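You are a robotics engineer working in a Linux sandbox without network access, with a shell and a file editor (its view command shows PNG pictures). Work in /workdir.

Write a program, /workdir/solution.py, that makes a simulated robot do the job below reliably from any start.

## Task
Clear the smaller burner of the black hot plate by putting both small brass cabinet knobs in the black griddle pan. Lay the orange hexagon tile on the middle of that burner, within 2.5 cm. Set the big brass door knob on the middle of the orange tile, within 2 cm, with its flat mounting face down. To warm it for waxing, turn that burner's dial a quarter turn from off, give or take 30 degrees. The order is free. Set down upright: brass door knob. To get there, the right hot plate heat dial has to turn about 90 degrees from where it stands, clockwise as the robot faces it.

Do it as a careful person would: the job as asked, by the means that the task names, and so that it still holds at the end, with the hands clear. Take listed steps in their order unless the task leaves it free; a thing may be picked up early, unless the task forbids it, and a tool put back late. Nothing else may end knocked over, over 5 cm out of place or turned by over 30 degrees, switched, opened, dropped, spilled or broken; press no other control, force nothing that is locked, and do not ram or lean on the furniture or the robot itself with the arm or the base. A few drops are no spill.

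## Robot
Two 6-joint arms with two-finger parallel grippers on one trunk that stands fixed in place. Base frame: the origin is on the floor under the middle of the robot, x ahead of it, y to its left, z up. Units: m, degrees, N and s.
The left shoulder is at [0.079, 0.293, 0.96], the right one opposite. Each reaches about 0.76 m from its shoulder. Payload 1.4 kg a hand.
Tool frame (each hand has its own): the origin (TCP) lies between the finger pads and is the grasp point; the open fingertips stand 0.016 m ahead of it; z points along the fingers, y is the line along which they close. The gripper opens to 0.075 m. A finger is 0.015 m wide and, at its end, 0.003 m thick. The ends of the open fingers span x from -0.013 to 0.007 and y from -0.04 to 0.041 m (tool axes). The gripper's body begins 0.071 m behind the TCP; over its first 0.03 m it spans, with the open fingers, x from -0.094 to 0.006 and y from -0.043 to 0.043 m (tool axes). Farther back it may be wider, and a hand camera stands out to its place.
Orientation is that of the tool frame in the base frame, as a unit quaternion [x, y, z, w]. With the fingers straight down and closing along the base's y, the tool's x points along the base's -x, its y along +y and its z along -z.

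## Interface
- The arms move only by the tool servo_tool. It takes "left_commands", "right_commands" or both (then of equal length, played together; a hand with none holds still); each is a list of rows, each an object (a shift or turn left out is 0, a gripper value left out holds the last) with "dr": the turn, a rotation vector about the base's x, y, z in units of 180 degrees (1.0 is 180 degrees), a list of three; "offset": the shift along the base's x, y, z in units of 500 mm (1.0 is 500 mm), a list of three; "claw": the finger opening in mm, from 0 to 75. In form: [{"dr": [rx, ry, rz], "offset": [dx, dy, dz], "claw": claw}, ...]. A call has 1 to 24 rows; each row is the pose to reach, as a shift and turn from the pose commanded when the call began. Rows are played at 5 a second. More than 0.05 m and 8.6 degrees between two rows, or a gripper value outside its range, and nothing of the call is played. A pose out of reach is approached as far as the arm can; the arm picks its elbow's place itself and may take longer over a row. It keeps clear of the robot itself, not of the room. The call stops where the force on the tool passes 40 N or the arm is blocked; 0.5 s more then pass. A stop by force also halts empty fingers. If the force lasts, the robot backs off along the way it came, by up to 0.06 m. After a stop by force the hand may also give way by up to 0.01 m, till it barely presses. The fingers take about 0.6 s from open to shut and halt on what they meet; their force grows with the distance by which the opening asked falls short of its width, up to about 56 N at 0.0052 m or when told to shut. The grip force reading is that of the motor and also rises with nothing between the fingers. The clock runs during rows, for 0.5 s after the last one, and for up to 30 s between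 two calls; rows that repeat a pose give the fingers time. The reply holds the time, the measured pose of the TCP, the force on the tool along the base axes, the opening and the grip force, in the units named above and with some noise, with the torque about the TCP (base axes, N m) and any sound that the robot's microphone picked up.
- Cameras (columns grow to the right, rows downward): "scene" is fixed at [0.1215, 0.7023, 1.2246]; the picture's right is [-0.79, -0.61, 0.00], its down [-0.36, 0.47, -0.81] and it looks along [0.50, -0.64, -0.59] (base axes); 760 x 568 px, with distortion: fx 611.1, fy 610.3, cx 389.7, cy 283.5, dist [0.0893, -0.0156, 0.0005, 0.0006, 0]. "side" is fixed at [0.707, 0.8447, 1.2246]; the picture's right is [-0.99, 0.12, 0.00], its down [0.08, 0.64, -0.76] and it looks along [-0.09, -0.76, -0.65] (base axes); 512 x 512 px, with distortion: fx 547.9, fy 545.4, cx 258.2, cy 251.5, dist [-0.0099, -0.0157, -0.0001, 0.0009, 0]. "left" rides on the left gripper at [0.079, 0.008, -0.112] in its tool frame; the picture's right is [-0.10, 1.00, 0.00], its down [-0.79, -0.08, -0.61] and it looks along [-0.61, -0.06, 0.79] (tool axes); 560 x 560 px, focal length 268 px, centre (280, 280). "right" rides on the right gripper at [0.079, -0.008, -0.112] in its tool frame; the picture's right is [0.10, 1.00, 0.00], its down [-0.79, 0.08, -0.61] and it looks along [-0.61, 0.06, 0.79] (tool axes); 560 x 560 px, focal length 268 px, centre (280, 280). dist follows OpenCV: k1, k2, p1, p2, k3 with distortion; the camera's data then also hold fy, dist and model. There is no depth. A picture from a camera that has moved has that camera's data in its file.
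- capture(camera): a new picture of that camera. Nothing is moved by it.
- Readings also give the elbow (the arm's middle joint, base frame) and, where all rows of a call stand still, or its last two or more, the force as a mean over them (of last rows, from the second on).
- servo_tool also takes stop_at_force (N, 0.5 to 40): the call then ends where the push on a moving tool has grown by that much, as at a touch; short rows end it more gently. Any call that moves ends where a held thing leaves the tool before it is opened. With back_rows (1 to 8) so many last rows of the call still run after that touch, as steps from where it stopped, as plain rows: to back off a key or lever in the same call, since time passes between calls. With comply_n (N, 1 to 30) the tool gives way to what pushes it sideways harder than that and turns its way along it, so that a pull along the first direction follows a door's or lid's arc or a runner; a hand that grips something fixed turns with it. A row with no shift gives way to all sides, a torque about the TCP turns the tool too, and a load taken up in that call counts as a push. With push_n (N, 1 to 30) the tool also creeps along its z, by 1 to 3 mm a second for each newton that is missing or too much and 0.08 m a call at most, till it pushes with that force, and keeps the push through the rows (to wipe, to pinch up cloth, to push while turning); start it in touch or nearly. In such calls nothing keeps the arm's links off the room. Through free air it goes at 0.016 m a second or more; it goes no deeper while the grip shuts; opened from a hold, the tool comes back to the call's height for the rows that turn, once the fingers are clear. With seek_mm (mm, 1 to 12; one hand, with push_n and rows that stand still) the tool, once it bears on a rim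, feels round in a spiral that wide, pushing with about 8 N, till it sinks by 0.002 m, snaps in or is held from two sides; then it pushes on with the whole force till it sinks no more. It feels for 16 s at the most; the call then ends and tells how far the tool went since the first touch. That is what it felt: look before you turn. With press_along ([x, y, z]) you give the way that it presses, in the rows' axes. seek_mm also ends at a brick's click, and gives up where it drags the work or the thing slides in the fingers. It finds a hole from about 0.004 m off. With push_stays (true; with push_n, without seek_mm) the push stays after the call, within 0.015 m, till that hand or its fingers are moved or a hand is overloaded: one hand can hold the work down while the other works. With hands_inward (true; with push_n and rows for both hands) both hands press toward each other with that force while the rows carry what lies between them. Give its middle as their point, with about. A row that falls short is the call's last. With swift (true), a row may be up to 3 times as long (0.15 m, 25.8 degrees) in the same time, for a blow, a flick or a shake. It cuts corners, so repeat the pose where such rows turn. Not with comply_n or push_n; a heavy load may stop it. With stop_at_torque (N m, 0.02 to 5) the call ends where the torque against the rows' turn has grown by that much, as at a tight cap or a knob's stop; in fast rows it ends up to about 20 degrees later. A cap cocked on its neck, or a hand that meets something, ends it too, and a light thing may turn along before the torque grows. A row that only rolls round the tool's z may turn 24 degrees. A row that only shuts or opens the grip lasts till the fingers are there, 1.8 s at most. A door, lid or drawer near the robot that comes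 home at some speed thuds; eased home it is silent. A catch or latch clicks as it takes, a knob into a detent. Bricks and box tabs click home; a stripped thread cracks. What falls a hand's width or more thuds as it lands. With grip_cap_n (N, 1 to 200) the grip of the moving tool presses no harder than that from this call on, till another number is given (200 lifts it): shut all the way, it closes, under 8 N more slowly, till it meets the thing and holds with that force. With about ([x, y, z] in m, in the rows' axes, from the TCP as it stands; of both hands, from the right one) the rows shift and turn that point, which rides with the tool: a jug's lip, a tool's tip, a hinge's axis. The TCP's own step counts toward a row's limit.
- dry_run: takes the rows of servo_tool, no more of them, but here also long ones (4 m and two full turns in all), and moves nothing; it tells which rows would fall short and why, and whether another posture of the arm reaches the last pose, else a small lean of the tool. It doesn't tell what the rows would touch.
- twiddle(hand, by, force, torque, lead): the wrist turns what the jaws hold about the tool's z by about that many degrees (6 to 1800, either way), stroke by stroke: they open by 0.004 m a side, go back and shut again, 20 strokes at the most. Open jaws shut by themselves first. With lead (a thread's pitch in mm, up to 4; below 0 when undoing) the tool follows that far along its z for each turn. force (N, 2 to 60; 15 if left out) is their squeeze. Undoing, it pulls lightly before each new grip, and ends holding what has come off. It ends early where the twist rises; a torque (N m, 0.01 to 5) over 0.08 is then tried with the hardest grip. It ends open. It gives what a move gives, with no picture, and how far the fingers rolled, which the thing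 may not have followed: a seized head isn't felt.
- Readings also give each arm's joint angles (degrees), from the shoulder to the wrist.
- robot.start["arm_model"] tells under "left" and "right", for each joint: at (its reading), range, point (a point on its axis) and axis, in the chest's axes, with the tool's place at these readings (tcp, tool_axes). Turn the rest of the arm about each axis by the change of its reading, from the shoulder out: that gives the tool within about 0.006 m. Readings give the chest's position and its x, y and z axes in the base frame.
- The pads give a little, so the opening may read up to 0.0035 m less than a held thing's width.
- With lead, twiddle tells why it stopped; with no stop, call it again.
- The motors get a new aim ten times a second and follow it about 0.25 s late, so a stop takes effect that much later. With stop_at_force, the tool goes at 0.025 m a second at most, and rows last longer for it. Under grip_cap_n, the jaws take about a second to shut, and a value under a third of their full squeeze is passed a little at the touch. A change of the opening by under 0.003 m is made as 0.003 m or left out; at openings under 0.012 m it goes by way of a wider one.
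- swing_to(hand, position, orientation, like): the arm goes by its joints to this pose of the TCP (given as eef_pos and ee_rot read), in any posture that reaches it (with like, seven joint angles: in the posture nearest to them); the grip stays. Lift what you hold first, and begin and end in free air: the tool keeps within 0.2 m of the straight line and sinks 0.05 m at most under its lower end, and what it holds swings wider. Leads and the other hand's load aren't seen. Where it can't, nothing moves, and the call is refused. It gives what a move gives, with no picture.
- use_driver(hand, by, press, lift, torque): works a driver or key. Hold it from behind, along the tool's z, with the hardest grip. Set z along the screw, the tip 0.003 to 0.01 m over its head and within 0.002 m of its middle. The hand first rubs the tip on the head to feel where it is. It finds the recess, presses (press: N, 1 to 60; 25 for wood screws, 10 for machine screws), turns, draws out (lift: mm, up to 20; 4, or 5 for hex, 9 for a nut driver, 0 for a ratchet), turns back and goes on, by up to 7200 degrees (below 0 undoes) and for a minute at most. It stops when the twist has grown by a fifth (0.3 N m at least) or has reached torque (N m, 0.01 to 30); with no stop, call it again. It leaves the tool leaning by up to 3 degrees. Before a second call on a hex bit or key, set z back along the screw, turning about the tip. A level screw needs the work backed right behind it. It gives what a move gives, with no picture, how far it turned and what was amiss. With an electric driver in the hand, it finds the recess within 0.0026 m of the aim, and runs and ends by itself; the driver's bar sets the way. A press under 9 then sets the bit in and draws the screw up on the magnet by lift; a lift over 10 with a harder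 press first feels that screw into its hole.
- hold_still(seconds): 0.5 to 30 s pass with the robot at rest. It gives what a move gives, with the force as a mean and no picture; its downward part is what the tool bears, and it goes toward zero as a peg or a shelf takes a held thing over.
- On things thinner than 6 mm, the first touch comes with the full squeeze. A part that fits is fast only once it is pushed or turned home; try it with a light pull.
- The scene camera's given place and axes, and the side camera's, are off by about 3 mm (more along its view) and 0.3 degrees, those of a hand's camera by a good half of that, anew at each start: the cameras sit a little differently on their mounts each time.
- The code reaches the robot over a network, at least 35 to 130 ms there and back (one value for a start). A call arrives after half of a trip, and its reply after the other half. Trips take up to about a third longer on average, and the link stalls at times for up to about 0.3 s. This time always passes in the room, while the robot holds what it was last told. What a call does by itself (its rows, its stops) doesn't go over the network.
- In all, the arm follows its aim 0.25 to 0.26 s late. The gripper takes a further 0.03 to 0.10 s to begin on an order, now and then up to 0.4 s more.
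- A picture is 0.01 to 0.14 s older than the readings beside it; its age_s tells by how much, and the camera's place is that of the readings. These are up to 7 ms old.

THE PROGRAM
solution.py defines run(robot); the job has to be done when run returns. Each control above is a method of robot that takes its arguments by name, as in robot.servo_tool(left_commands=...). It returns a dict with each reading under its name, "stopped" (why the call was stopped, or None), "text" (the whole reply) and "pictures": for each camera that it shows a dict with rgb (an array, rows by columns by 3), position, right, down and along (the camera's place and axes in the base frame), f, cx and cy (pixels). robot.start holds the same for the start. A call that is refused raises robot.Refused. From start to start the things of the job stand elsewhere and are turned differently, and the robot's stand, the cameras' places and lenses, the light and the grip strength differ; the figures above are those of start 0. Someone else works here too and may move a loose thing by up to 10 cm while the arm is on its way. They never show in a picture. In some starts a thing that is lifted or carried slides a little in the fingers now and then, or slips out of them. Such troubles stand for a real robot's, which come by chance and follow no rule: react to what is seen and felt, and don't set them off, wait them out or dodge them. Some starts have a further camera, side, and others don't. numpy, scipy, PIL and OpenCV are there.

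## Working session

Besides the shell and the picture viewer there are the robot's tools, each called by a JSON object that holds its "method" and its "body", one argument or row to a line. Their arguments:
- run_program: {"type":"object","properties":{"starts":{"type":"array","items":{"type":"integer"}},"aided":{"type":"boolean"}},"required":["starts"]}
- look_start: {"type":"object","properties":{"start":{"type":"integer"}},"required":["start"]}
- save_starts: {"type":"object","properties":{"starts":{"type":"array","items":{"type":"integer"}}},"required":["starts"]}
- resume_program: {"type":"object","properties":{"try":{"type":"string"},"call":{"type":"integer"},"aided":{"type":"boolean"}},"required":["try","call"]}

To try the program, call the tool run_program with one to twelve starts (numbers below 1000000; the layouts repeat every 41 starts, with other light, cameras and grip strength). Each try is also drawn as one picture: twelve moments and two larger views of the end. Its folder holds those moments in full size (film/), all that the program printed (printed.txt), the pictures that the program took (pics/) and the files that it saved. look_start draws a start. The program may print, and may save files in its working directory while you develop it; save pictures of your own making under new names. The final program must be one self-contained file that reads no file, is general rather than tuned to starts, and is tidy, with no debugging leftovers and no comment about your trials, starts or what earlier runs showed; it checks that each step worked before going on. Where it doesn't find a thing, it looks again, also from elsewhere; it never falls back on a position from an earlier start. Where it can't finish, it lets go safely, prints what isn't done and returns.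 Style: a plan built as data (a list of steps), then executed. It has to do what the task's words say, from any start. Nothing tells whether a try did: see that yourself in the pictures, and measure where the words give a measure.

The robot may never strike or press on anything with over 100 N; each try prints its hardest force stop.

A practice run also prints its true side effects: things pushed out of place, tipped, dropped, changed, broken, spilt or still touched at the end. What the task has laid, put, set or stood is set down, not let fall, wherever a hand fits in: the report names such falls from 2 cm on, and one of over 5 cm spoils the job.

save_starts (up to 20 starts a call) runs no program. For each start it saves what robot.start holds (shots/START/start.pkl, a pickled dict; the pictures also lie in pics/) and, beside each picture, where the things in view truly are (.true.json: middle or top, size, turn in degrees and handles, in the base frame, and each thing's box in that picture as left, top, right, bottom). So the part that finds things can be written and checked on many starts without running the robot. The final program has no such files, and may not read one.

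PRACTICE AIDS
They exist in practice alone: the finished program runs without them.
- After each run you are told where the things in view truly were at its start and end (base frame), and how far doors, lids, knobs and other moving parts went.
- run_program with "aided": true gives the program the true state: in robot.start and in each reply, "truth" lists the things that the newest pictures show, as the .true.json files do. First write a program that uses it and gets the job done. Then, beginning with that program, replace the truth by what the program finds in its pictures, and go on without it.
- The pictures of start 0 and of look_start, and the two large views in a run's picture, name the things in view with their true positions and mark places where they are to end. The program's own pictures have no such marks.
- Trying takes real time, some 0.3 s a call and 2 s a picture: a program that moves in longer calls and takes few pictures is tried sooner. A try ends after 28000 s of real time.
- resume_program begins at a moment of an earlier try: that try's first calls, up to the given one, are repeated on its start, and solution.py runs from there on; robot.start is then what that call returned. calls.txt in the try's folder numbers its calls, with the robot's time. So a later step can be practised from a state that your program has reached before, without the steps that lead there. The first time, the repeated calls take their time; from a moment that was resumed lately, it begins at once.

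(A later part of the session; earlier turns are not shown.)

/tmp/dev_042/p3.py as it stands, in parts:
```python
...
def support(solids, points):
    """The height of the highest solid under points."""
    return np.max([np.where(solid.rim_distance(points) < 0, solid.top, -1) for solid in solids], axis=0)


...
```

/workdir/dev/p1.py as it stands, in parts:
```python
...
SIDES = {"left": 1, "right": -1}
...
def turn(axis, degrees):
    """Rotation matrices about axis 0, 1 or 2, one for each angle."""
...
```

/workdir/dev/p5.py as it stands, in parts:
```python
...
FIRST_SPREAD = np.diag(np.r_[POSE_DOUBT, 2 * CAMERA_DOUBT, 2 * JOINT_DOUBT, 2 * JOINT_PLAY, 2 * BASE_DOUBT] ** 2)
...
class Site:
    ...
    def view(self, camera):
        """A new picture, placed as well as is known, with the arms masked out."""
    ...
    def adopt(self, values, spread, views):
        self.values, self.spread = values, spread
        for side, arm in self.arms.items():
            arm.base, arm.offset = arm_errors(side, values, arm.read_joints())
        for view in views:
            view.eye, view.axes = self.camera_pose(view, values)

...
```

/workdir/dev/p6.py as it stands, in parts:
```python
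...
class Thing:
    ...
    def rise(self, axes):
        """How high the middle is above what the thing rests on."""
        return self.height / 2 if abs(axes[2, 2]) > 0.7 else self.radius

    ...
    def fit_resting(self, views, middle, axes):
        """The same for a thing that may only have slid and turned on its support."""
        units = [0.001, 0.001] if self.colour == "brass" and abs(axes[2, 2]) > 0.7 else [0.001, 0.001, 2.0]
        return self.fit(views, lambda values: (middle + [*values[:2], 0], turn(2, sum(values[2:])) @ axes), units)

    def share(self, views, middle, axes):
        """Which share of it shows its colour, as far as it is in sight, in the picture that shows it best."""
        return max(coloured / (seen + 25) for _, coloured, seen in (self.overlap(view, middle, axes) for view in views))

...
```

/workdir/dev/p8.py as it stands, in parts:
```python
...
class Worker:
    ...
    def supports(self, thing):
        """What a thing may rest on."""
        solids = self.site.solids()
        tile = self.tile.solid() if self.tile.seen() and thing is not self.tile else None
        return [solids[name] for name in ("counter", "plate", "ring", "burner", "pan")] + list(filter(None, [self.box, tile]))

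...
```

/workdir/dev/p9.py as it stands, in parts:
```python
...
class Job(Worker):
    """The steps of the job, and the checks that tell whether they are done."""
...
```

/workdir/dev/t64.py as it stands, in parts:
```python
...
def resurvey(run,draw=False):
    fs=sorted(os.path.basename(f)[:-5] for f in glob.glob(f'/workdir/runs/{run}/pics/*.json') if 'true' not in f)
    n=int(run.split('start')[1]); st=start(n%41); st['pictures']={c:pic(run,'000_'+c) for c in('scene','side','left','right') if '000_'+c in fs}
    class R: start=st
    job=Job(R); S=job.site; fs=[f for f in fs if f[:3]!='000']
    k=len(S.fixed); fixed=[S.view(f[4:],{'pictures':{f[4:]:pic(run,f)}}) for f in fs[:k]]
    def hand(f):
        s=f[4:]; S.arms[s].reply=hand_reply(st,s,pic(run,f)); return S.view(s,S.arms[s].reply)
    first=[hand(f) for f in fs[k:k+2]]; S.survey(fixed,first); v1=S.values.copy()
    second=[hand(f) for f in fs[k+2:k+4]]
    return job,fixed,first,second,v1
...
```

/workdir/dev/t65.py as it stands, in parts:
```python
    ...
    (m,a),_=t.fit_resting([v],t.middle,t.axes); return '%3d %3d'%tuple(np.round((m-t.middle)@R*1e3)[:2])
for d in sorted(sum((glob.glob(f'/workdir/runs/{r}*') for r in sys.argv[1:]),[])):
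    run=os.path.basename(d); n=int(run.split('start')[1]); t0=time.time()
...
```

View /workdir/dev/c1.png

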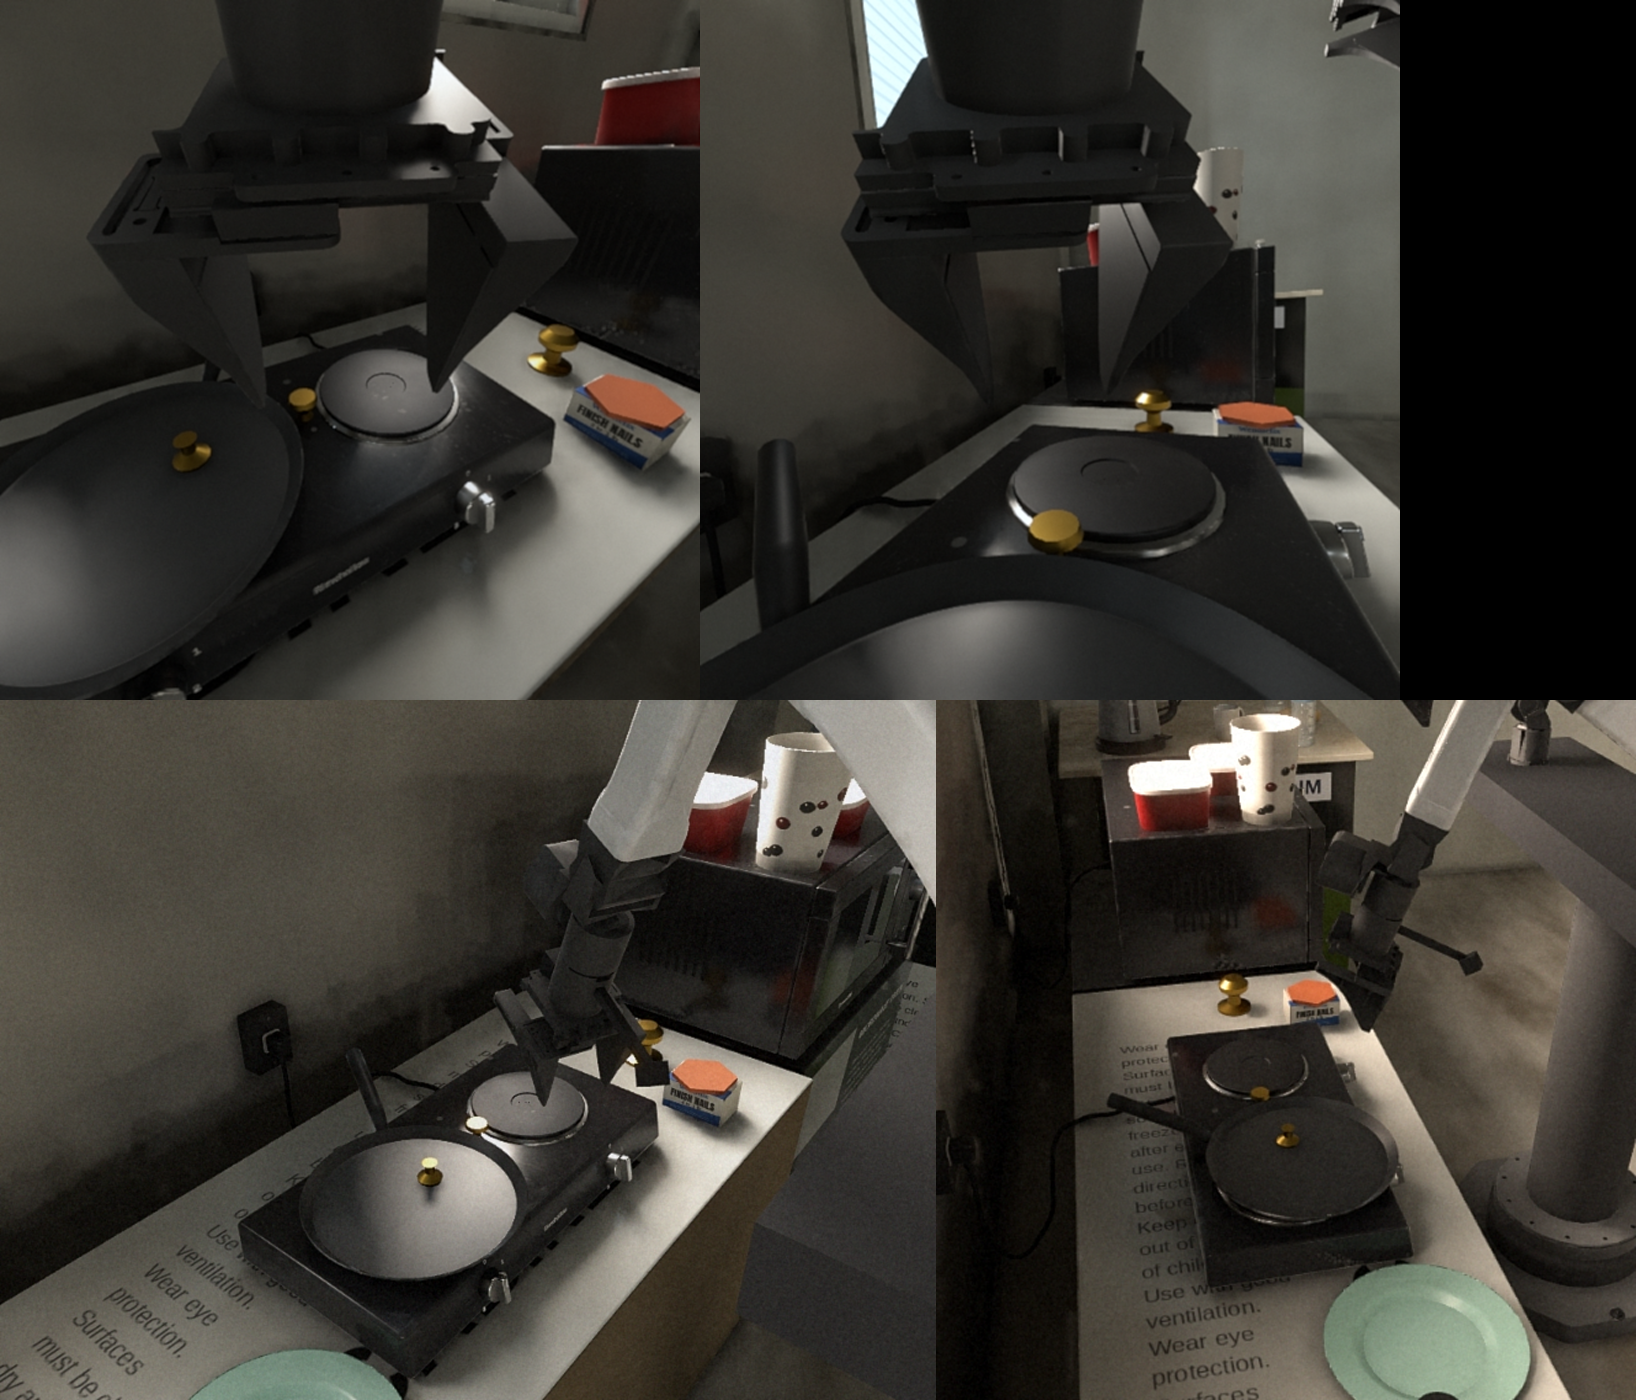

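```bash
cd /workdir/runs; ls -d 0[3-5]*_start* | wc -l; for f in $(grep -l "left the tool\|slipped out" 0[2-5]*_start*/printed.txt); do echo "== $(dirname $f): $(tail -n 4 $f | grep -o 'The job is done\|Not done.\{0,40\}')"; awk '/took/{t=$0} /route/{r=$0} /TEXT.*left the tool/{print "   " substr(t,1,60); print "   " substr(r,1,150); print "   " substr($0,1,50), $(NF-2),$(NF-1),$NF; n=2} /TRUE/{if(n>0){print "   "$0; n--}}' $f; done
```

```text
119
== 020_start12: The job is done
      [115] took tile [-21.2   0.   36.4] w 0.0059 err [-0.2  1
   
         [116] TEXT stopped in row 5 (left hand): the [0.4018, -0.0758, 0.6025]
         [120] TRUE hexagon floor tile [0.361, -0.096, 0.443] 159.0 0
         [142] TRUE hexagon floor tile [0.559, 0.144, 0.547] 179.0 36
== 020_start3: Not done: the dial a quarter turn from off
      [144] took door knob [ 1.8  0.  14.5] w 0.0598 err [-2.4 
   
         [224] TEXT stopped in row 10 (left hand): th [0.4662, 0.1161, 0.4821]
== 026_start1: Not done: the door knob upright on the tile's mi
      [32] took first cabinet knob [ 0.5  0.  10. ] w 0.0271 er
   
         [33] TEXT stopped in row 6 (left hand): the  [0.4942, 0.2525, 0.5981]
         [37] TRUE cabinet knob [0.493, 0.219, 0.527] -123.0 0
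         [52] TRUE cabinet knob [0.389, 0.371, 0.559] -99.0 0
== 033_start21: Not done: the door knob upright on the tile's mi
   
   
         [19] TEXT stopped in row 4 (left hand): the  [0.5863, -0.0357, 0.5481]
         [41] TRUE cabinet knob [0.623, 0.164, 0.566] -163.0 1
         [47] TRUE cabinet knob [0.62, 0.167, 0.532] -163.0 0
== 035_start105: The job is done
      [55] took first cabinet knob [-2.5 -0.   9.9] w 0.0288 er
   
         [56] TEXT stopped in row 6 (left hand): the  [0.4344, 0.0353, 0.5765]
         [60] TRUE cabinet knob [0.45, 0.029, 0.452] -125.0 0
      [73] took first cabinet knob [ 0.1 -0.  10. ] w 0.0292 er
   
         [74] TEXT stopped in row 15 (left hand): the [0.585, 0.1197, 0.5818]
         [78] TRUE cabinet knob [0.575, 0.11, 0.532] -107.0 0
         [102] TRUE cabinet knob [0.436, 0.024, 0.482] -162.0 1
== 035_start107: The job is done
   
   
         [18] TEXT stopped in row 4 (left hand): the  [0.5844, 0.1308, 0.536]
         [39] TRUE cabinet knob [0.624, 0.315, 0.561] -160.0 1
         [46] TRUE cabinet knob [0.621, 0.319, 0.532] -159.0 0
== 036_start83: The job is done
   
   
         [23] TEXT stopped in row 4 (left hand): the  [0.4554, 0.2277, 0.5369]
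         [34] TRUE cabinet knob [0.522, 0.219, 0.527] -135.0 0
         [54] TRUE cabinet knob [0.365, 0.406, 0.557] -105.0 1
== 042_start103: The job is done
   
   
         [23] TEXT stopped in row 4 (left hand): the  [0.5805, -0.031, 0.5515]
         [45] TRUE cabinet knob [0.624, 0.165, 0.564] -162.0 1
         [55] TRUE cabinet knob [0.619, 0.167, 0.532] -162.0 0
== 042_start11: Not done: the door knob upright on the tile's mi
      [111] took door knob [ 7.3 -0.   9.3] w 0.0612 err [-2.1 
   
         [112] TEXT heard: thud | stopped in row 7 (r [0.6162, -0.2556, 0.6295]
         [116] TRUE brass door knob [0.613, -0.286, 0.472] -25.0 0
         [134] TRUE brass door knob [0.593, -0.287, 0.472] -21.0 0
      [222] took door knob [ 6.  -0.   9.9] w 0.0606 err [-1.5 
   
         [223] TEXT stopped in row 5 (right hand): th [0.5211, -0.3115, 0.607]
         [227] TRUE brass door knob [0.521, -0.301, 0.472] -7.0 0
== 042_start18: The job is done
      [28] took first cabinet knob [-2.2 -0.   9.5] w 0.0273 er
   
         [76] TEXT stopped in row 4 (left hand): the  [0.6231, -0.0081, 0.5327]
         [81] TRUE cabinet knob [0.63, -0.013, 0.527] 179.0 0
         [96] TRUE cabinet knob [0.584, 0.199, 0.556] -168.0 0
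== 042_start28: Not done: the tile drawn over an edge; the tile 
   
   
         [24] TEXT stopped in row 4 (right hand): the [0.4366, -0.3971, 0.5314]
   
   
         [40] TEXT stopped in row 4 (right hand): the [0.4357, -0.3968, 0.532]
         [62] TRUE cabinet knob [0.591, -0.282, 0.556] 153.0 1
         [70] TRUE cabinet knob [0.6, -0.281, 0.532] 154.0 0
== 042_start36: The job is done
   
   
         [24] TEXT stopped in row 4 (right hand): the [0.504, -0.3955, 0.524]
         [29] TRUE cabinet knob [0.509, -0.399, 0.527] 137.0 0
         [45] TRUE cabinet knob [0.624, -0.294, 0.554] 151.0 1
      [43] took second cabinet knob [0.6 0.  9.7] w 0.028 err [
   
         [67] TEXT stopped in row 3 (right hand): the [0.5605, -0.4208, 0.5224]
         [89] TRUE cabinet knob [0.627, -0.23, 0.555] 157.0 1
         [95] TRUE cabinet knob [0.632, -0.229, 0.532] 157.0 0
== 046_start12: The job is done
   
   
         [23] TEXT stopped in row 4 (left hand): the  [0.535, 0.1766, 0.537]
         [28] TRUE cabinet knob [0.57, 0.365, 0.559] -157.0 1
         [35] TRUE cabinet knob [0.57, 0.368, 0.532] -157.0 0
== 047_start26: The job is done
      [24] took second cabinet knob [-0.9 -0.   9.7] w 0.0274 e
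   
         [25] TEXT stopped in row 9 (left hand): the  [0.5662, 0.2318, 0.5756]
         [29] TRUE cabinet knob [0.531, 0.144, 0.519] -16.0 90
         [45] TRUE cabinet knob [0.562, 0.266, 0.555] -2.0 90
== 047_start29: The job is done
      [27] took first cabinet knob [-2.4 -0.   8.8] w 0.0286 er
   
         [28] TEXT stopped in row 13 (left hand): the [0.5583, 0.1654, 0.5769]
         [34] TRUE cabinet knob [0.555, 0.14, 0.532] -163.0 0
         [40] TRUE cabinet knob [0.575, -0.049, 0.527] -178.0 0
== 047_start33: The job is done
      [26] took first cabinet knob [-1.3  0.   9.2] w 0.0285 er
   
         [46] TEXT stopped in row 2 (left hand): the  [0.5927, -0.0049, 0.5431]
         [51] TRUE cabinet knob [0.595, 0.227, 0.56] -163.0 0
         [60] TRUE cabinet knob [0.598, 0.229, 0.532] -162.0 0
== 047_start35: The job is done
   
   
         [26] TEXT stopped in row 4 (left hand): the  [0.5862, -0.0253, 0.5417]
         [31] TRUE cabinet knob [0.623, 0.166, 0.565] -163.0 1
         [37] TRUE cabinet knob [0.621, 0.17, 0.532] -163.0 0
== 047_start37: The job is done
      [47] took first cabinet knob [-0.4 -0.   8.6] w 0.0277 er
   
         [48] TEXT stopped in row 5 (left hand): the  [0.5975, 0.032, 0.59]
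         [54] TRUE cabinet knob [0.587, -0.003, 0.527] 163.0 0
         [73] TRUE cabinet knob [0.548, 0.227, 0.559] -172.0 0
== 047_start39: Not done: the tile drawn over an edge; the tile 
      [100] took tile [-20.7   0.   35.1] w 0.0063 err [-0.1  0
   
         [101] TEXT stopped in row 5 (left hand): the [0.4064, -0.078, 0.5914]
         [105] TRUE hexagon floor tile [0.381, -0.091, 0.473] 178.0 42
== 047_start40: The job is done
   
   
         [23] TEXT stopped in row 4 (left hand): the  [0.5389, -0.0152, 0.5242]
         [28] TRUE cabinet knob [0.572, 0.165, 0.561] -161.0 1
         [35] TRUE cabinet knob [0.57, 0.167, 0.532] -161.0 0
== 050_start17: Not done: both cabinet knobs in the pan; the til
      [25] took second cabinet knob [0.3 0.  9.2] w 0.0277 err 
   
         [67] TEXT stopped in row 5 (left hand): the  [0.4755, 0.0156, 0.4635]
      [25] took second cabinet knob [0.3 0.  9.2] w 0.0277 err 
   
         [86] TEXT stopped in row 5 (left hand): the  [0.4742, 0.0166, 0.464]
      [25] took second cabinet knob [0.3 0.  9.2] w 0.0277 err 
   
         [105] TEXT stopped in row 3 (left hand): the [0.474, 0.0163, 0.4647]
      [25] took second cabinet knob [0.3 0.  9.2] w 0.0277 err 
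   
         [149] TEXT stopped in row 4 (left hand): the [0.4743, 0.015, 0.4659]
== 052_start17: The job is done
   
   
         [35] TEXT stopped in row 4 (right hand): the [0.6276, -0.0237, 0.5249]
         [40] TRUE cabinet knob [0.539, 0.089, 0.545] -171.0 0
         [47] TRUE cabinet knob [0.537, 0.093, 0.517] -170.0 0
== 052_start61: The job is done
      [24] took second cabinet knob [-1.4 -0.   9.5] w 0.0276 e
   
         [82] TEXT stopped in row 4 (left hand): the  [0.6696, 0.1099, 0.5325]
         [87] TRUE cabinet knob [0.638, 0.335, 0.558] -163.0 1
         [94] TRUE cabinet knob [0.642, 0.336, 0.532] -163.0 0
== 054_start203: The job is done
   
   
         [22] TEXT stopped in row 3 (left hand): the  [0.5334, 0.1832, 0.5323]
         [27] TRUE cabinet knob [0.572, 0.371, 0.558] -158.0 0
         [33] TRUE cabinet knob [0.572, 0.372, 0.532] -158.0 0
== 054_start206: The job is done
   
   
         [23] TEXT stopped in row 4 (left hand): the  [0.4616, 0.2256, 0.5345]
         [28] TRUE cabinet knob [0.364, 0.403, 0.556] -101.0 0
         [34] TRUE cabinet knob [0.366, 0.405, 0.532] -100.0 0
      [26] took first cabinet knob [-1.6 -0.   9.9] w 0.0284 er
      [26] route 3 over [24 28 32 36 40 44 42 54 25 37 40 37 34 31 28 25] z [100 104 108 112 116 120 118 117 117 118 120 117 114 111 108 105]
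         [57] TEXT stopped in row 4 (left hand): the  [0.544, 0.226, 0.5355]
         [62] TRUE cabinet knob [0.365, 0.458, 0.555] -93.0 1
         [68] TRUE cabinet knob [0.368, 0.461, 0.532] -89.0 0
      [176] took door knob [ 7.9  0.  23.5] w 0.0568 err [-2.2 
      [176] route 3 over [ 23  47  72  96 120 143 140  77  64  58  61  54  47  40  32  25] z [ 25  49  73  97 121 145 142 140 140 141 145 137 130 123 115
         [177] TEXT stopped in row 4 (left hand): the [0.6167, 0.1071, 0.6203]
         [181] TRUE brass door knob [0.596, 0.107, 0.472] -73.0 0
         [204] TRUE brass door knob [0.515, 0.251, 0.578] -45.0 1
== 055_start215: Not done: both cabinet knobs in the pan; the til
   
   
         [35] TEXT stopped in row 4 (left hand): the  [0.5756, -0.0051, 0.547]
         [40] TRUE cabinet knob [0.575, 0.214, 0.555] -156.0 1
         [46] TRUE cabinet knob [0.581, 0.218, 0.532] -155.0 0
      [63] took first cabinet knob [-0.8 -0.   9.2] w 0.027 err
      [63] route 3 over [25 33 41 49 57 65 71 44 55 57 61 54 47 39 32 25] z [102 110 118 126 134 142 138 136 136 138 142 135 128 120 113 106]
         [64] TEXT stopped in row 9 (left hand): the  [0.5792, 0.1638, 0.6009]
         [70] TRUE cabinet knob [0.6, 0.109, 0.517] -152.0 180
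== 055_start221: The job is done
      [109] took door knob [ 3.  -0.  14.7] w 0.0611 err [-2.2 
      [109] route 2 over [ 24  41  57  73  89 104 101 100  39  28  25] z [ 27  43  59  75  91 107 104 103 103 106 109]
         [110] TEXT stopped in row 5 (right hand): th [0.5584, -0.2839, 0.5948]
         [114] TRUE brass door knob [0.556, -0.275, 0.472] 89.0 0
         [129] TRUE brass door knob [0.596, -0.035, 0.581] 113.0 0
```

```bash
cd /workdir/dev; grep -l "upd.pkl" *.py; cat util.py; f=$(grep -l "upd.pkl" t*.py | sort -V | tail -1); echo $f; cat $f; ls ../runs/055_start215 | head -30; cat ../runs/055_start215/pics/086_left.json | head -c 900
```

```text
c1.py
of.py
pv.py
pv2.py
rp.py
sv.py
sv3.py
t20.py
t21.py
t30.py
t44.py
t47.py
t49.py
wrap.py
import pickle, json, glob, os
import numpy as np, cv2
def start(n): return pickle.load(open(f'/workdir/shots/{n}/start.pkl','rb'))
def truth(n):
    out=[]
    for f in sorted(glob.glob(f'/workdir/shots/{n}/pics/*.true.json')):
        for t in json.load(open(f))['things']:
            c=t.get('centre',t.get('top'))
            if not any(o['name']==t['name'] and o.get('centre',o.get('top'))==c for o in out): out.append(t)
    return out
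def save(name,rgb): cv2.imwrite(name,np.ascontiguousarray(rgb[...,::-1]))
def project(p,X):
    X=np.asarray(X,float); d=X-np.asarray(p['position']); 
    z=d@np.asarray(p['along']); x=d@np.asarray(p['right'])/z; y=d@np.asarray(p['down'])/z
    if 'dist' in p:
        k1,k2,p1,p2,k3=p['dist']; r2=x*x+y*y; g=1+k1*r2+k2*r2*r2+k3*r2**3
        x,y=x*g+2*p1*x*y+p2*(r2+2*x*x),y*g+p1*(r2+2*y*y)+2*p2*x*y
    return np.stack([p['f']*x+p['cx'],p.get('fy',p['f'])*y+p['cy']],-1)
def frame(n):
    hp=[t for t in truth(n) if t['name']=='right plate'][0]; a=np.radians(hp['yaw']+90)
    c=np.array([hp['top'][0],hp['top'][1],0]); return c,np.array([[np.cos(a),-np.sin(a),0],[np.sin(a),np.cos(a),0],[0,0,1]])
t49.py
exec(open('ld.py').read())
import pickle,json
from PIL import Image
d='../runs/042_start17'
O=pickle.load(open('../runs/044_start17/o.pkl','rb')); U=pickle.load(open(d+'/upd.pkl','rb'))
J=[(f,json.load(open(f))) for f in sorted(glob.glob(d+f'/pics/*_left.json'))]
cases=[]
for u in U:
    r=u['replies']['left']; ax=Rotation.from_quat(r['left_ee_rot']).as_matrix(); e=r['left_eef_pos']+ax@[.079,.008,-.113]
    f,j=min(J,key=lambda x:np.linalg.norm(x[1]['position']-e))
    cases.append((u['n'],u['values'],r,dict(j,rgb=np.array(Image.open(f[:-4]+'png').convert('RGB')))))
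u=[u for u in U if u['n']==43][0]
cases=cases[:9]+[(53,u['values'],O[k][0],O[k][1]['left']) for k in (0,4)]
class R: start=dict(O[0][0],pictures=O[0][1])
ims=[]
for n,vals,r,p in cases:
    arms={s:Arm(R,s) for s in SIDES}
    for a in arms.values(): a.reply=r
    site=Site(R,arms); site.adopt(vals.copy(),FIRST_SPREAD*0.05,[])
    v=site.view('left',dict(pictures={'left':p})); arm=arms['left']; tcp,ax=arm.pose()
    base=site.tracer([v])
    scr=[site.solids()[name] for name in ("plate","pan","pan rim")]
    L={k:m[in_sight(site.point(m[:,:3],k),v.eye,scr)] for k,m in LANDMARKS.items()}
    def draw(view,T):
        rot=spin(T[:,3:]); eye=tcp+T[:,:3]+rot@(v.eye-tcp); axes=rot@v.axes
        return np.concatenate([trace(L[k],np.tile(site.pose(k),(len(T),1)),view,eye[:,None],axes) for k in L],1)
    S=np.diag([.01]*3+[2.]*3)**2
    best=max([fit_edges([v],draw,np.zeros(6),S,np.r_[dx,0,dz,0,0,0],(8,6,4,2.5,2,2)) for dx in(-.008,0) for dz in (-.004,0,.004)],key=lambda f:f[2])
    print(n,r['left_joint angles'],'fk',(forward(arm.read_base,arm.read_joints())[0]-r['left_eef_pos'])*1e3,'d',best[0][:3]*1e3,best[0][3:],'sd',np.sqrt(np.diag(best[1]))[:3]*1e3,round(best[2]),best[3], 'plate',site.pose('plate')[:3]*1e3)
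    if n in(43,53):
        im=(255*(v.rgb/255.)**.5).astype(np.uint8); im=cv2.resize(im,None,fx=2,fy=2,interpolation=cv2.INTER_CUBIC)
        for T,c in ((np.zeros(6),(255,0,0)),(best[0],(0,255,0))):
            for q in draw(v,T[None])[0,:,:2]: 
                if q[0]>0: cv2.circle(im,tuple(((q+.5)*2).astype(int)),1,c,-1)
        ims.append(im[::-1,::-1][520:1000])
mont(ims[:2],1,480)
calls.txt
film
film.png
pics
printed.txt
solution.py
upd.pkl
v011.jpg
v015.jpg
v017.jpg
v022.jpg
v026.jpg
v028.jpg
v040.jpg
v046.jpg
v050.jpg
v052.jpg
v070.jpg
v074.jpg
v077.jpg
v081.jpg
v084.jpg
v088.jpg
v091.jpg
v095.jpg
v098.jpg
v102.jpg
v105.jpg
v109.jpg
v112.jpg
{"position": [0.3407, 0.1762, 0.7457], "right": [0.4277, 0.9039, 0.0013], "down": [0.4593, -0.2186, 0.861], "along": [0.7785, -0.3676, -0.5087], "f": 267.8, "cx": 280.0, "cy": 280.0, "age_s": 0.073}
```

```bash
cd /workdir/dev; cat > rv.py <<'EOF'
exec(open('ld.py').read())
import pickle,json,re
from PIL import Image
def pic(f): return dict(json.load(open(f)),rgb=np.array(Image.open(f[:-4]+'png').convert('RGB')))
class Run:
    def __init__(s,name):
        s.d='/workdir/runs/'+name; s.U=pickle.load(open(s.d+'/upd.pkl','rb'))
        s.F=[f for f in sorted(glob.glob(s.d+'/pics/*.json')) if not f.endswith('true.json')]
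        s.log=open(s.d+'/printed.txt').read()
    def truth(s,n,name):
        L=[(int(m[1]),eval(m[2]),float(m[3]),float(m[4])) for m in re.finditer(r'\[(\d+)\] TRUE %s (\[.*?\]) (\S+) (\S+)'%name,s.log)]
        return [l for l in L if l[0]<=n+2]
    def at(s,n,fixed=True):
        u=[u for u in s.U if u['n']==n][0]; side=u['side']; r={**u['replies']['left'],**{k:v for k,v in u['replies']['right'].items() if k.startswith('right')}}
        ax=Rotation.from_quat(r[side+'_ee_rot']).as_matrix(); e=r[side+'_eef_pos']+ax@[.079,.008*SIDES[side],-.112]
        k=sum(x['side']==side and x['n']<=n for x in s.U)
        H=[f for f in s.F if f.endswith(side+'.json')]; c=[(np.linalg.norm(json.load(open(f))['position']-e)+1e-4*abs(i-k-2),f) for i,f in enumerate(H)]
        f=min(c)[1]; P={side:pic(f)}
        for g in s.F[s.F.index(f)+1:]:
            cam=g.split('_')[-1][:-5]
            if cam in SIDES or cam in P: break
            P[cam]=pic(g)
        class R:
            start=dict(r,pictures={c:pic(g) for g in s.F if '/000_' in g for c in [g.split('_')[-1][:-5]]})
            capture=staticmethod(lambda camera:dict(pictures=P))
        job=Job(R); job.site.adopt(u['values'].copy(),FIRST_SPREAD*.05,[])
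        return job,[job.site.view(c) for c in P if fixed or c==side]
EOF
cat > t70.py <<'EOF'
exec(open('rv.py').read())
ATT={'up':[np.eye(3)],'flip':[turn(0,180)],'side':[turn(2,h)@turn(1,90) for h in range(0,360,60)]}
def test(run,n,true,which=2):
    job,views=Run(run).at(n); th=job.things[which]; sup=job.supports(th); true=np.array(true)
    out=[]
    for k,A in ATT.items():
        fits=[]
        for a in A:
            m=np.r_[true[:2],support(sup,true)+th.rise(a)]
            th.middle,th.axes=m,a
            fits.append(th.fit_resting(views,m,a))
        pose,ev=max(fits,key=lambda f:f[1]); out.append('%s ev %.2f sh %.2f e%s'%(k,ev,th.share(views,*pose),(pose[0]-true)*1e3))
    print(run,n,[v.camera for v in views],' | '.join(out))
for n in (70,74,77,81): test('055_start215',n,[.6,.109,.517])
for n in (70,77): test('055_start215',n,[.581,.218,.532])
print([u['n'] for u in Run('047_start26').U][:12])
for n in [u['n'] for u in Run('047_start26').U if 28<u['n']<40]: test('047_start26',n,[0.531, 0.144, 0.519])
EOF
OMP_NUM_THREADS=1 python t70.py
```

```text
055_start215 70 ['left', 'scene', 'side'] up ev 1.14 sh 0.73 e[ 6.  -7.  -1.4] | flip ev 2.09 sh 0.86 e[ 1.5 -2.  -1.4] | side ev 1.93 sh 0.85 e[ 2.  -4.   1.1]
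055_start215 74 ['left'] up ev 1.25 sh 0.77 e[  8.5 -24.5  -1.5] | flip ev 1.37 sh 0.71 e[ 1.5 -5.  -1.5] | side ev 1.52 sh 0.79 e[  6.5 -18.5   1. ]
055_start215 77 ['left', 'scene', 'side'] up ev 1.19 sh 0.74 e[ 5.5 -7.  -1.5] | flip ev 2.15 sh 0.86 e[ 1.5 -2.5 -1.5] | side ev 1.95 sh 0.84 e[ 1. -4.  1.]
055_start215 81 ['left'] up ev 1.28 sh 0.77 e[  7.  -21.5  -1.6] | flip ev 1.41 sh 0.73 e[ 1.  -4.5 -1.6] | side ev 1.53 sh 0.80 e[  5.5 -17.    0.9]
055_start215 70 ['left', 'scene', 'side'] up ev 4.77 sh 0.95 e[ 2.  -1.   1.5] | flip ev 3.46 sh 0.77 e[-1.5  1.   1.5] | side ev 3.65 sh 0.89 e[1. 0. 4.]
055_start215 77 ['left', 'scene', 'side'] up ev 4.80 sh 0.94 e[ 2.  -1.5  1.4] | flip ev 3.46 sh 0.75 e[-1.   1.   1.4] | side ev 3.65 sh 0.87 e[1.  0.  3.9]
[11, 15, 17, 29, 33, 35, 45, 51, 55, 57, 68, 75]
047_start26 29 ['left', 'scene', 'side'] up ev 2.43 sh 0.68 e[ 1.5  4.  -3.6] | flip ev 3.17 sh 0.74 e[ 1.5  3.5 -3.6] | side ev 3.53 sh 0.77 e[ 0.5  1.5 -1.1]
047_start26 33 ['left'] up ev 1.13 sh 0.68 e[12.   4.5 -3.5] | flip ev 1.08 sh 0.63 e[ 3.   5.5 -3.5] | side ev 1.43 sh 0.91 e[ 5.  2. -1.]
047_start26 35 ['left'] up ev 0.76 sh 0.67 e[16.5  6.5 -3.5] | flip ev 0.68 sh 0.57 e[ 0.5  5.  -3.5] | side ev 1.07 sh 0.88 e[ 4.5  2.5 -1. ]
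```

```bash
cd /workdir/runs; for f in 05[45]*/printed.txt; do awk '/took/{t=$3" "$4} /route/{ s=$0; sub(/.*z \[/,"",s); sub(/\].*/,"",s); n=split(s,a," "); m=0; for(i=1;i<=n;i++) if(a[i]+0>m) m=a[i]+0; printf "%s:%d-%d-%d ", substr(t,1,4), a[1], m, a[n]} END{print ""}' $f; done
```

```text
seco:100-120-104 firs:99-139-104 tile:76-156-100 tile:94-102-102 door:26-107-107 
firs:97-117-104 seco:97-137-104 tile:74-134-97 tile:91-99-99 door:25-107-107 
seco:99-119-105 firs:100-140-105 tile:72-132-99 tile:96-101-101 door:25-125-107 
seco:101-121-105 firs:99-139-105 tile:75-115-100 tile:101-106-106 door:23-103-26 door:27-127-108 
seco:100-120-105 firs:100-140-105 tile:72-132-98 tile:94-101-101 door:24-108-108 
seco:100-120-106 firs:102-142-106 tile:77-137-101 tile:95-105-105 door:27-127-108 
firs:100-120-105 seco:101-141-106 tile:74-114-98 tile:99-105-105 door:25-145-108 door:23-143-108 
seco:102-122-106 firs:104-144-105 tile:72-132-98 tile:95-100-100 door:25-108-108 
seco:99-119-106 firs:100-140-106 tile:75-100-100 tile:99-105-105 door:28-86-26 door:27-127-108 
firs:97-117-105 seco:98-138-105 tile:74-134-97 tile:90-100-100 door:25-125-107 
seco:99-119-105 firs:103-143-105 tile:75-135-99 tile:95-104-104 door:26-126-107 
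seco:100-120-104 firs:101-141-104 tile:76-136-101 tile:97-106-106 door:24-225-25 door:24-106-106 
firs:103-123-105 seco:99-119-105 tile:72-132-98 tile:94-100-100 door:26-107-107 
seco:98-118-105 firs:102-142-105 tile:74-134-97 tile:90-100-100 door:27-127-107 
firs:101-121-105 seco:100-140-106 tile:75-135-99 tile:96-101-101 door:26-108-108 
seco:101-121-105 firs:101-121-105 tile:76-101-101 tile:102-103-103 door:27-127-108 
seco:104-144-106 firs:102-142-106 
seco:101-121-105 firs:100-140-105 tile:75-135-98 tile:94-101-101 door:27-127-107 
seco:100-120-106 firs:100-140-106 tile:75-100-100 tile:100-105-105 door:26-86-26 door:28-128-108 
seco:100-120-105 firs:100-140-105 tile:75-135-101 tile:95-105-105 door:25-125-108 
seco:100-120-106 firs:101-141-106 tile:78-138-102 tile:96-105-105 door:29-109-108 
seco:100-120-105 firs:100-140-105 tile:74-134-100 tile:96-105-105 door:25-108-108 
firs:101-121-107 seco:106-146-107 tile:77-137-100 tile:92-103-103 door:27-109-109 door:26-109-109 
seco:102-122-106 firs:101-141-105 tile:74-134-99 tile:95-100-100 door:28-108-107 
```

```bash
cd /workdir/runs; grep -h -A1 "took tile" 055*/printed.txt | grep route | cut -c1-200 | head -6;  grep -h -A1 "took door" 055*/printed.txt | grep route | cut -c1-200 | head -6; grep -h -A1 "took door" 054_start225/printed.txt | grep route; cat ../dev/t11.py
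```

```text
   [81] route 3 over [ 22  34  46  58  70  82 116 107  42  31  41  38  34  30  26  22] z [ 72  84  96 108 120 132 117 107 104 107 117 113 109 105 102  98]
   [87] route 3 over [ 24  35  47  59  72  84 112  98  33  26  43  39  35  30  26  22] z [ 74  86  98 110 122 134 112  98  95 101 118 114 110 105 101  97]
   [84] route 3 over [ 25  37  48  61  73  85  70 110  46  37  47  43  38  33  28  23] z [ 75  87  99 111 123 135 120 111 109 113 123 118 113 109 104  99]
   [92] route 2 over [25 29 33 37 41 45 92 91 30 20 25] z [ 76  80  84  88  92  96  93  92  93  96 101]
   [81] route 3 over [ 25  37  48  60  73  85 117 107  43  34  47  42  38  33  28  23] z [ 75  87  98 111 123 135 117 107 104 109 122 118 113 108 103  98]
   [82] route 2 over [24 28 32 36 40 44 94 95 34 22 24] z [ 75  79  83  87  91  95  96  96  97  99 100]
   [112] route 2 over [ 26  42  58  74  90 106 105  43  39  24  25] z [ 26  42  58  74  90 106 105 105 105 106 107]
   [116] route 3 over [ 27  46  66  87 107 127 122 119  58  47  44  40  37  33  29  25] z [ 27  46  66  87 107 127 122 119 119 122 126 123 119 115 111 107]
   [110] route 2 over [ 25  41  58  74  90 105 105 105  44  31  25] z [ 26  42  58  74  90 106 106 106 106 107 108]
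   [120] route 3 over [ 26  46  67  87 107 126 116 111  50  41  44  40  36  33  29  25] z [ 27  48  68  88 108 127 117 112 112 118 127 123 120 116 112 108]
   [108] route 3 over [ 27  46  67  87 107 127 121 118  57  46  45  41  37  33  29  25] z [ 27  46  67  87 107 127 121 118 118 121 127 123 119 115 111 107]
   [110] route 3 over [25 37 49 61 73 85 84 84 84 84 85 73 61 49 37 25] z [26 38 50 62 74 86 85 85 85 85 86 74 62 50 38 26]
   [215] route 3 over [  24   66  109  150  189  224  222  222 1661 1663 1665 1631 1593  112   69   25] z [ 24  66 108 150 189 224 222 221 221 223 225 191 153 112  69  25]
   [240] route 3 over [  25   40   56   72   88 1544  103  102   40   42   32   30   23   23   23   25] z [ 24  39  55  71  88 104 102 101 101 103 106 105 104 104 105 106]
from ld import *
np.set_printoptions(precision=3,suppress=True,linewidth=220)
def desc(m,k=-1):
    R=m.axes[k]; return '%s c%.1f h%d p%d'%(m.arm.side[0].upper(),m.cost,round(heading_of(R[:,2])),round(-np.degrees(np.arcsin(R[2,2]))))
def tr(f):
    try: return f()
    except Trouble as e: return 'XXXX'
rng=np.random.default_rng(int(sys.argv[2]) if len(sys.argv)>2 else 0)
for n in eval(sys.argv[1]):
    r=Fake(n); j=Job(r); A=j.arms; S=j.site; c,R=frame(n); h=heading_of(R[:,0]); t0=time.time()
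    if len(sys.argv)>2:
        c=c+rng.normal(size=3)*.002
        for a in A: a.offset=rng.normal(size=6)*[1,.9,.9,1.8,1.8,2.5]
    S.values[:9]=[*c[:2],.44+c[2],h,*(c+R@[-.02,.24,0])[:2],*(c+R@[-.2396,-.415,0])[:2],h]
    j.box=Solid(S.point([-.14,-.235,0]),BOX_HALF,.49+c[2],h); tile,door,k1,k2=j.things; T=truth(n)
    for t in (tile,door,k1,k2): t.axes=np.eye(3)
    tile.middle=S.point([-.14,-.235,.0535]); tile.axes=turn(2,h+30); door.middle=np.array([t['centre'] for t in T if 'door' in t['name']][0])
    k1.middle=S.point([-.05,.015,.0875]); k2.middle=S.point([.01,.035,.0875]); out=[]
    def carry(th,g,goals):
        a,b,p=plan_carry(A,g,th.middle,goals,j.free_spots(th),j.obstacles(th)); th.middle=p; out.append(desc(a)+'>c%.1f'%b.cost)
    def push(m): tile.middle=tile.middle+m.slide; out.append('push %d w%d '%(m.opening*1e3,heading_of(m.slide)-h)+desc(m))
    def lay():
        m=cheapest(j.scoops(),''); a=m.arm; a.pose=lambda:m.pose(-1)
        l=plan_lay(a,m.axes[-1],np.array([0,0,.04]),turn(0,90),j.burner(),j.obstacles(tile)); s=l.index//130*5; out.append('scoop '+desc(m)+' lay '+desc(l)+' s%d'%s)
        tile.middle=j.burner()+.0035*Z-s/1e3*level(bearing(a,j.burner()))
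    def dl(_):
        m,s=plan_turn(A,S.point(DIAL_FOOT),h,90-j.dial,j.obstacles()); j.dial+=s; out.append('dial '+desc(m,2)+' %d'%s)
    j.carry,j.push=carry,push
    for _ in range(14):
        st=next((s for s in PLAN if not s.done(j)),None)
        if st is None: break
        try: {Job.lay_tile:lambda _:lay(),Job.turn_dial:dl}.get(st.action,st.action)(j)
        except Trouble as e: out.append('XXXX '+str(e)); break
    print(n,c[:2],'|'.join(out),'%.0fs'%(time.time()-t0),flush=True)
```

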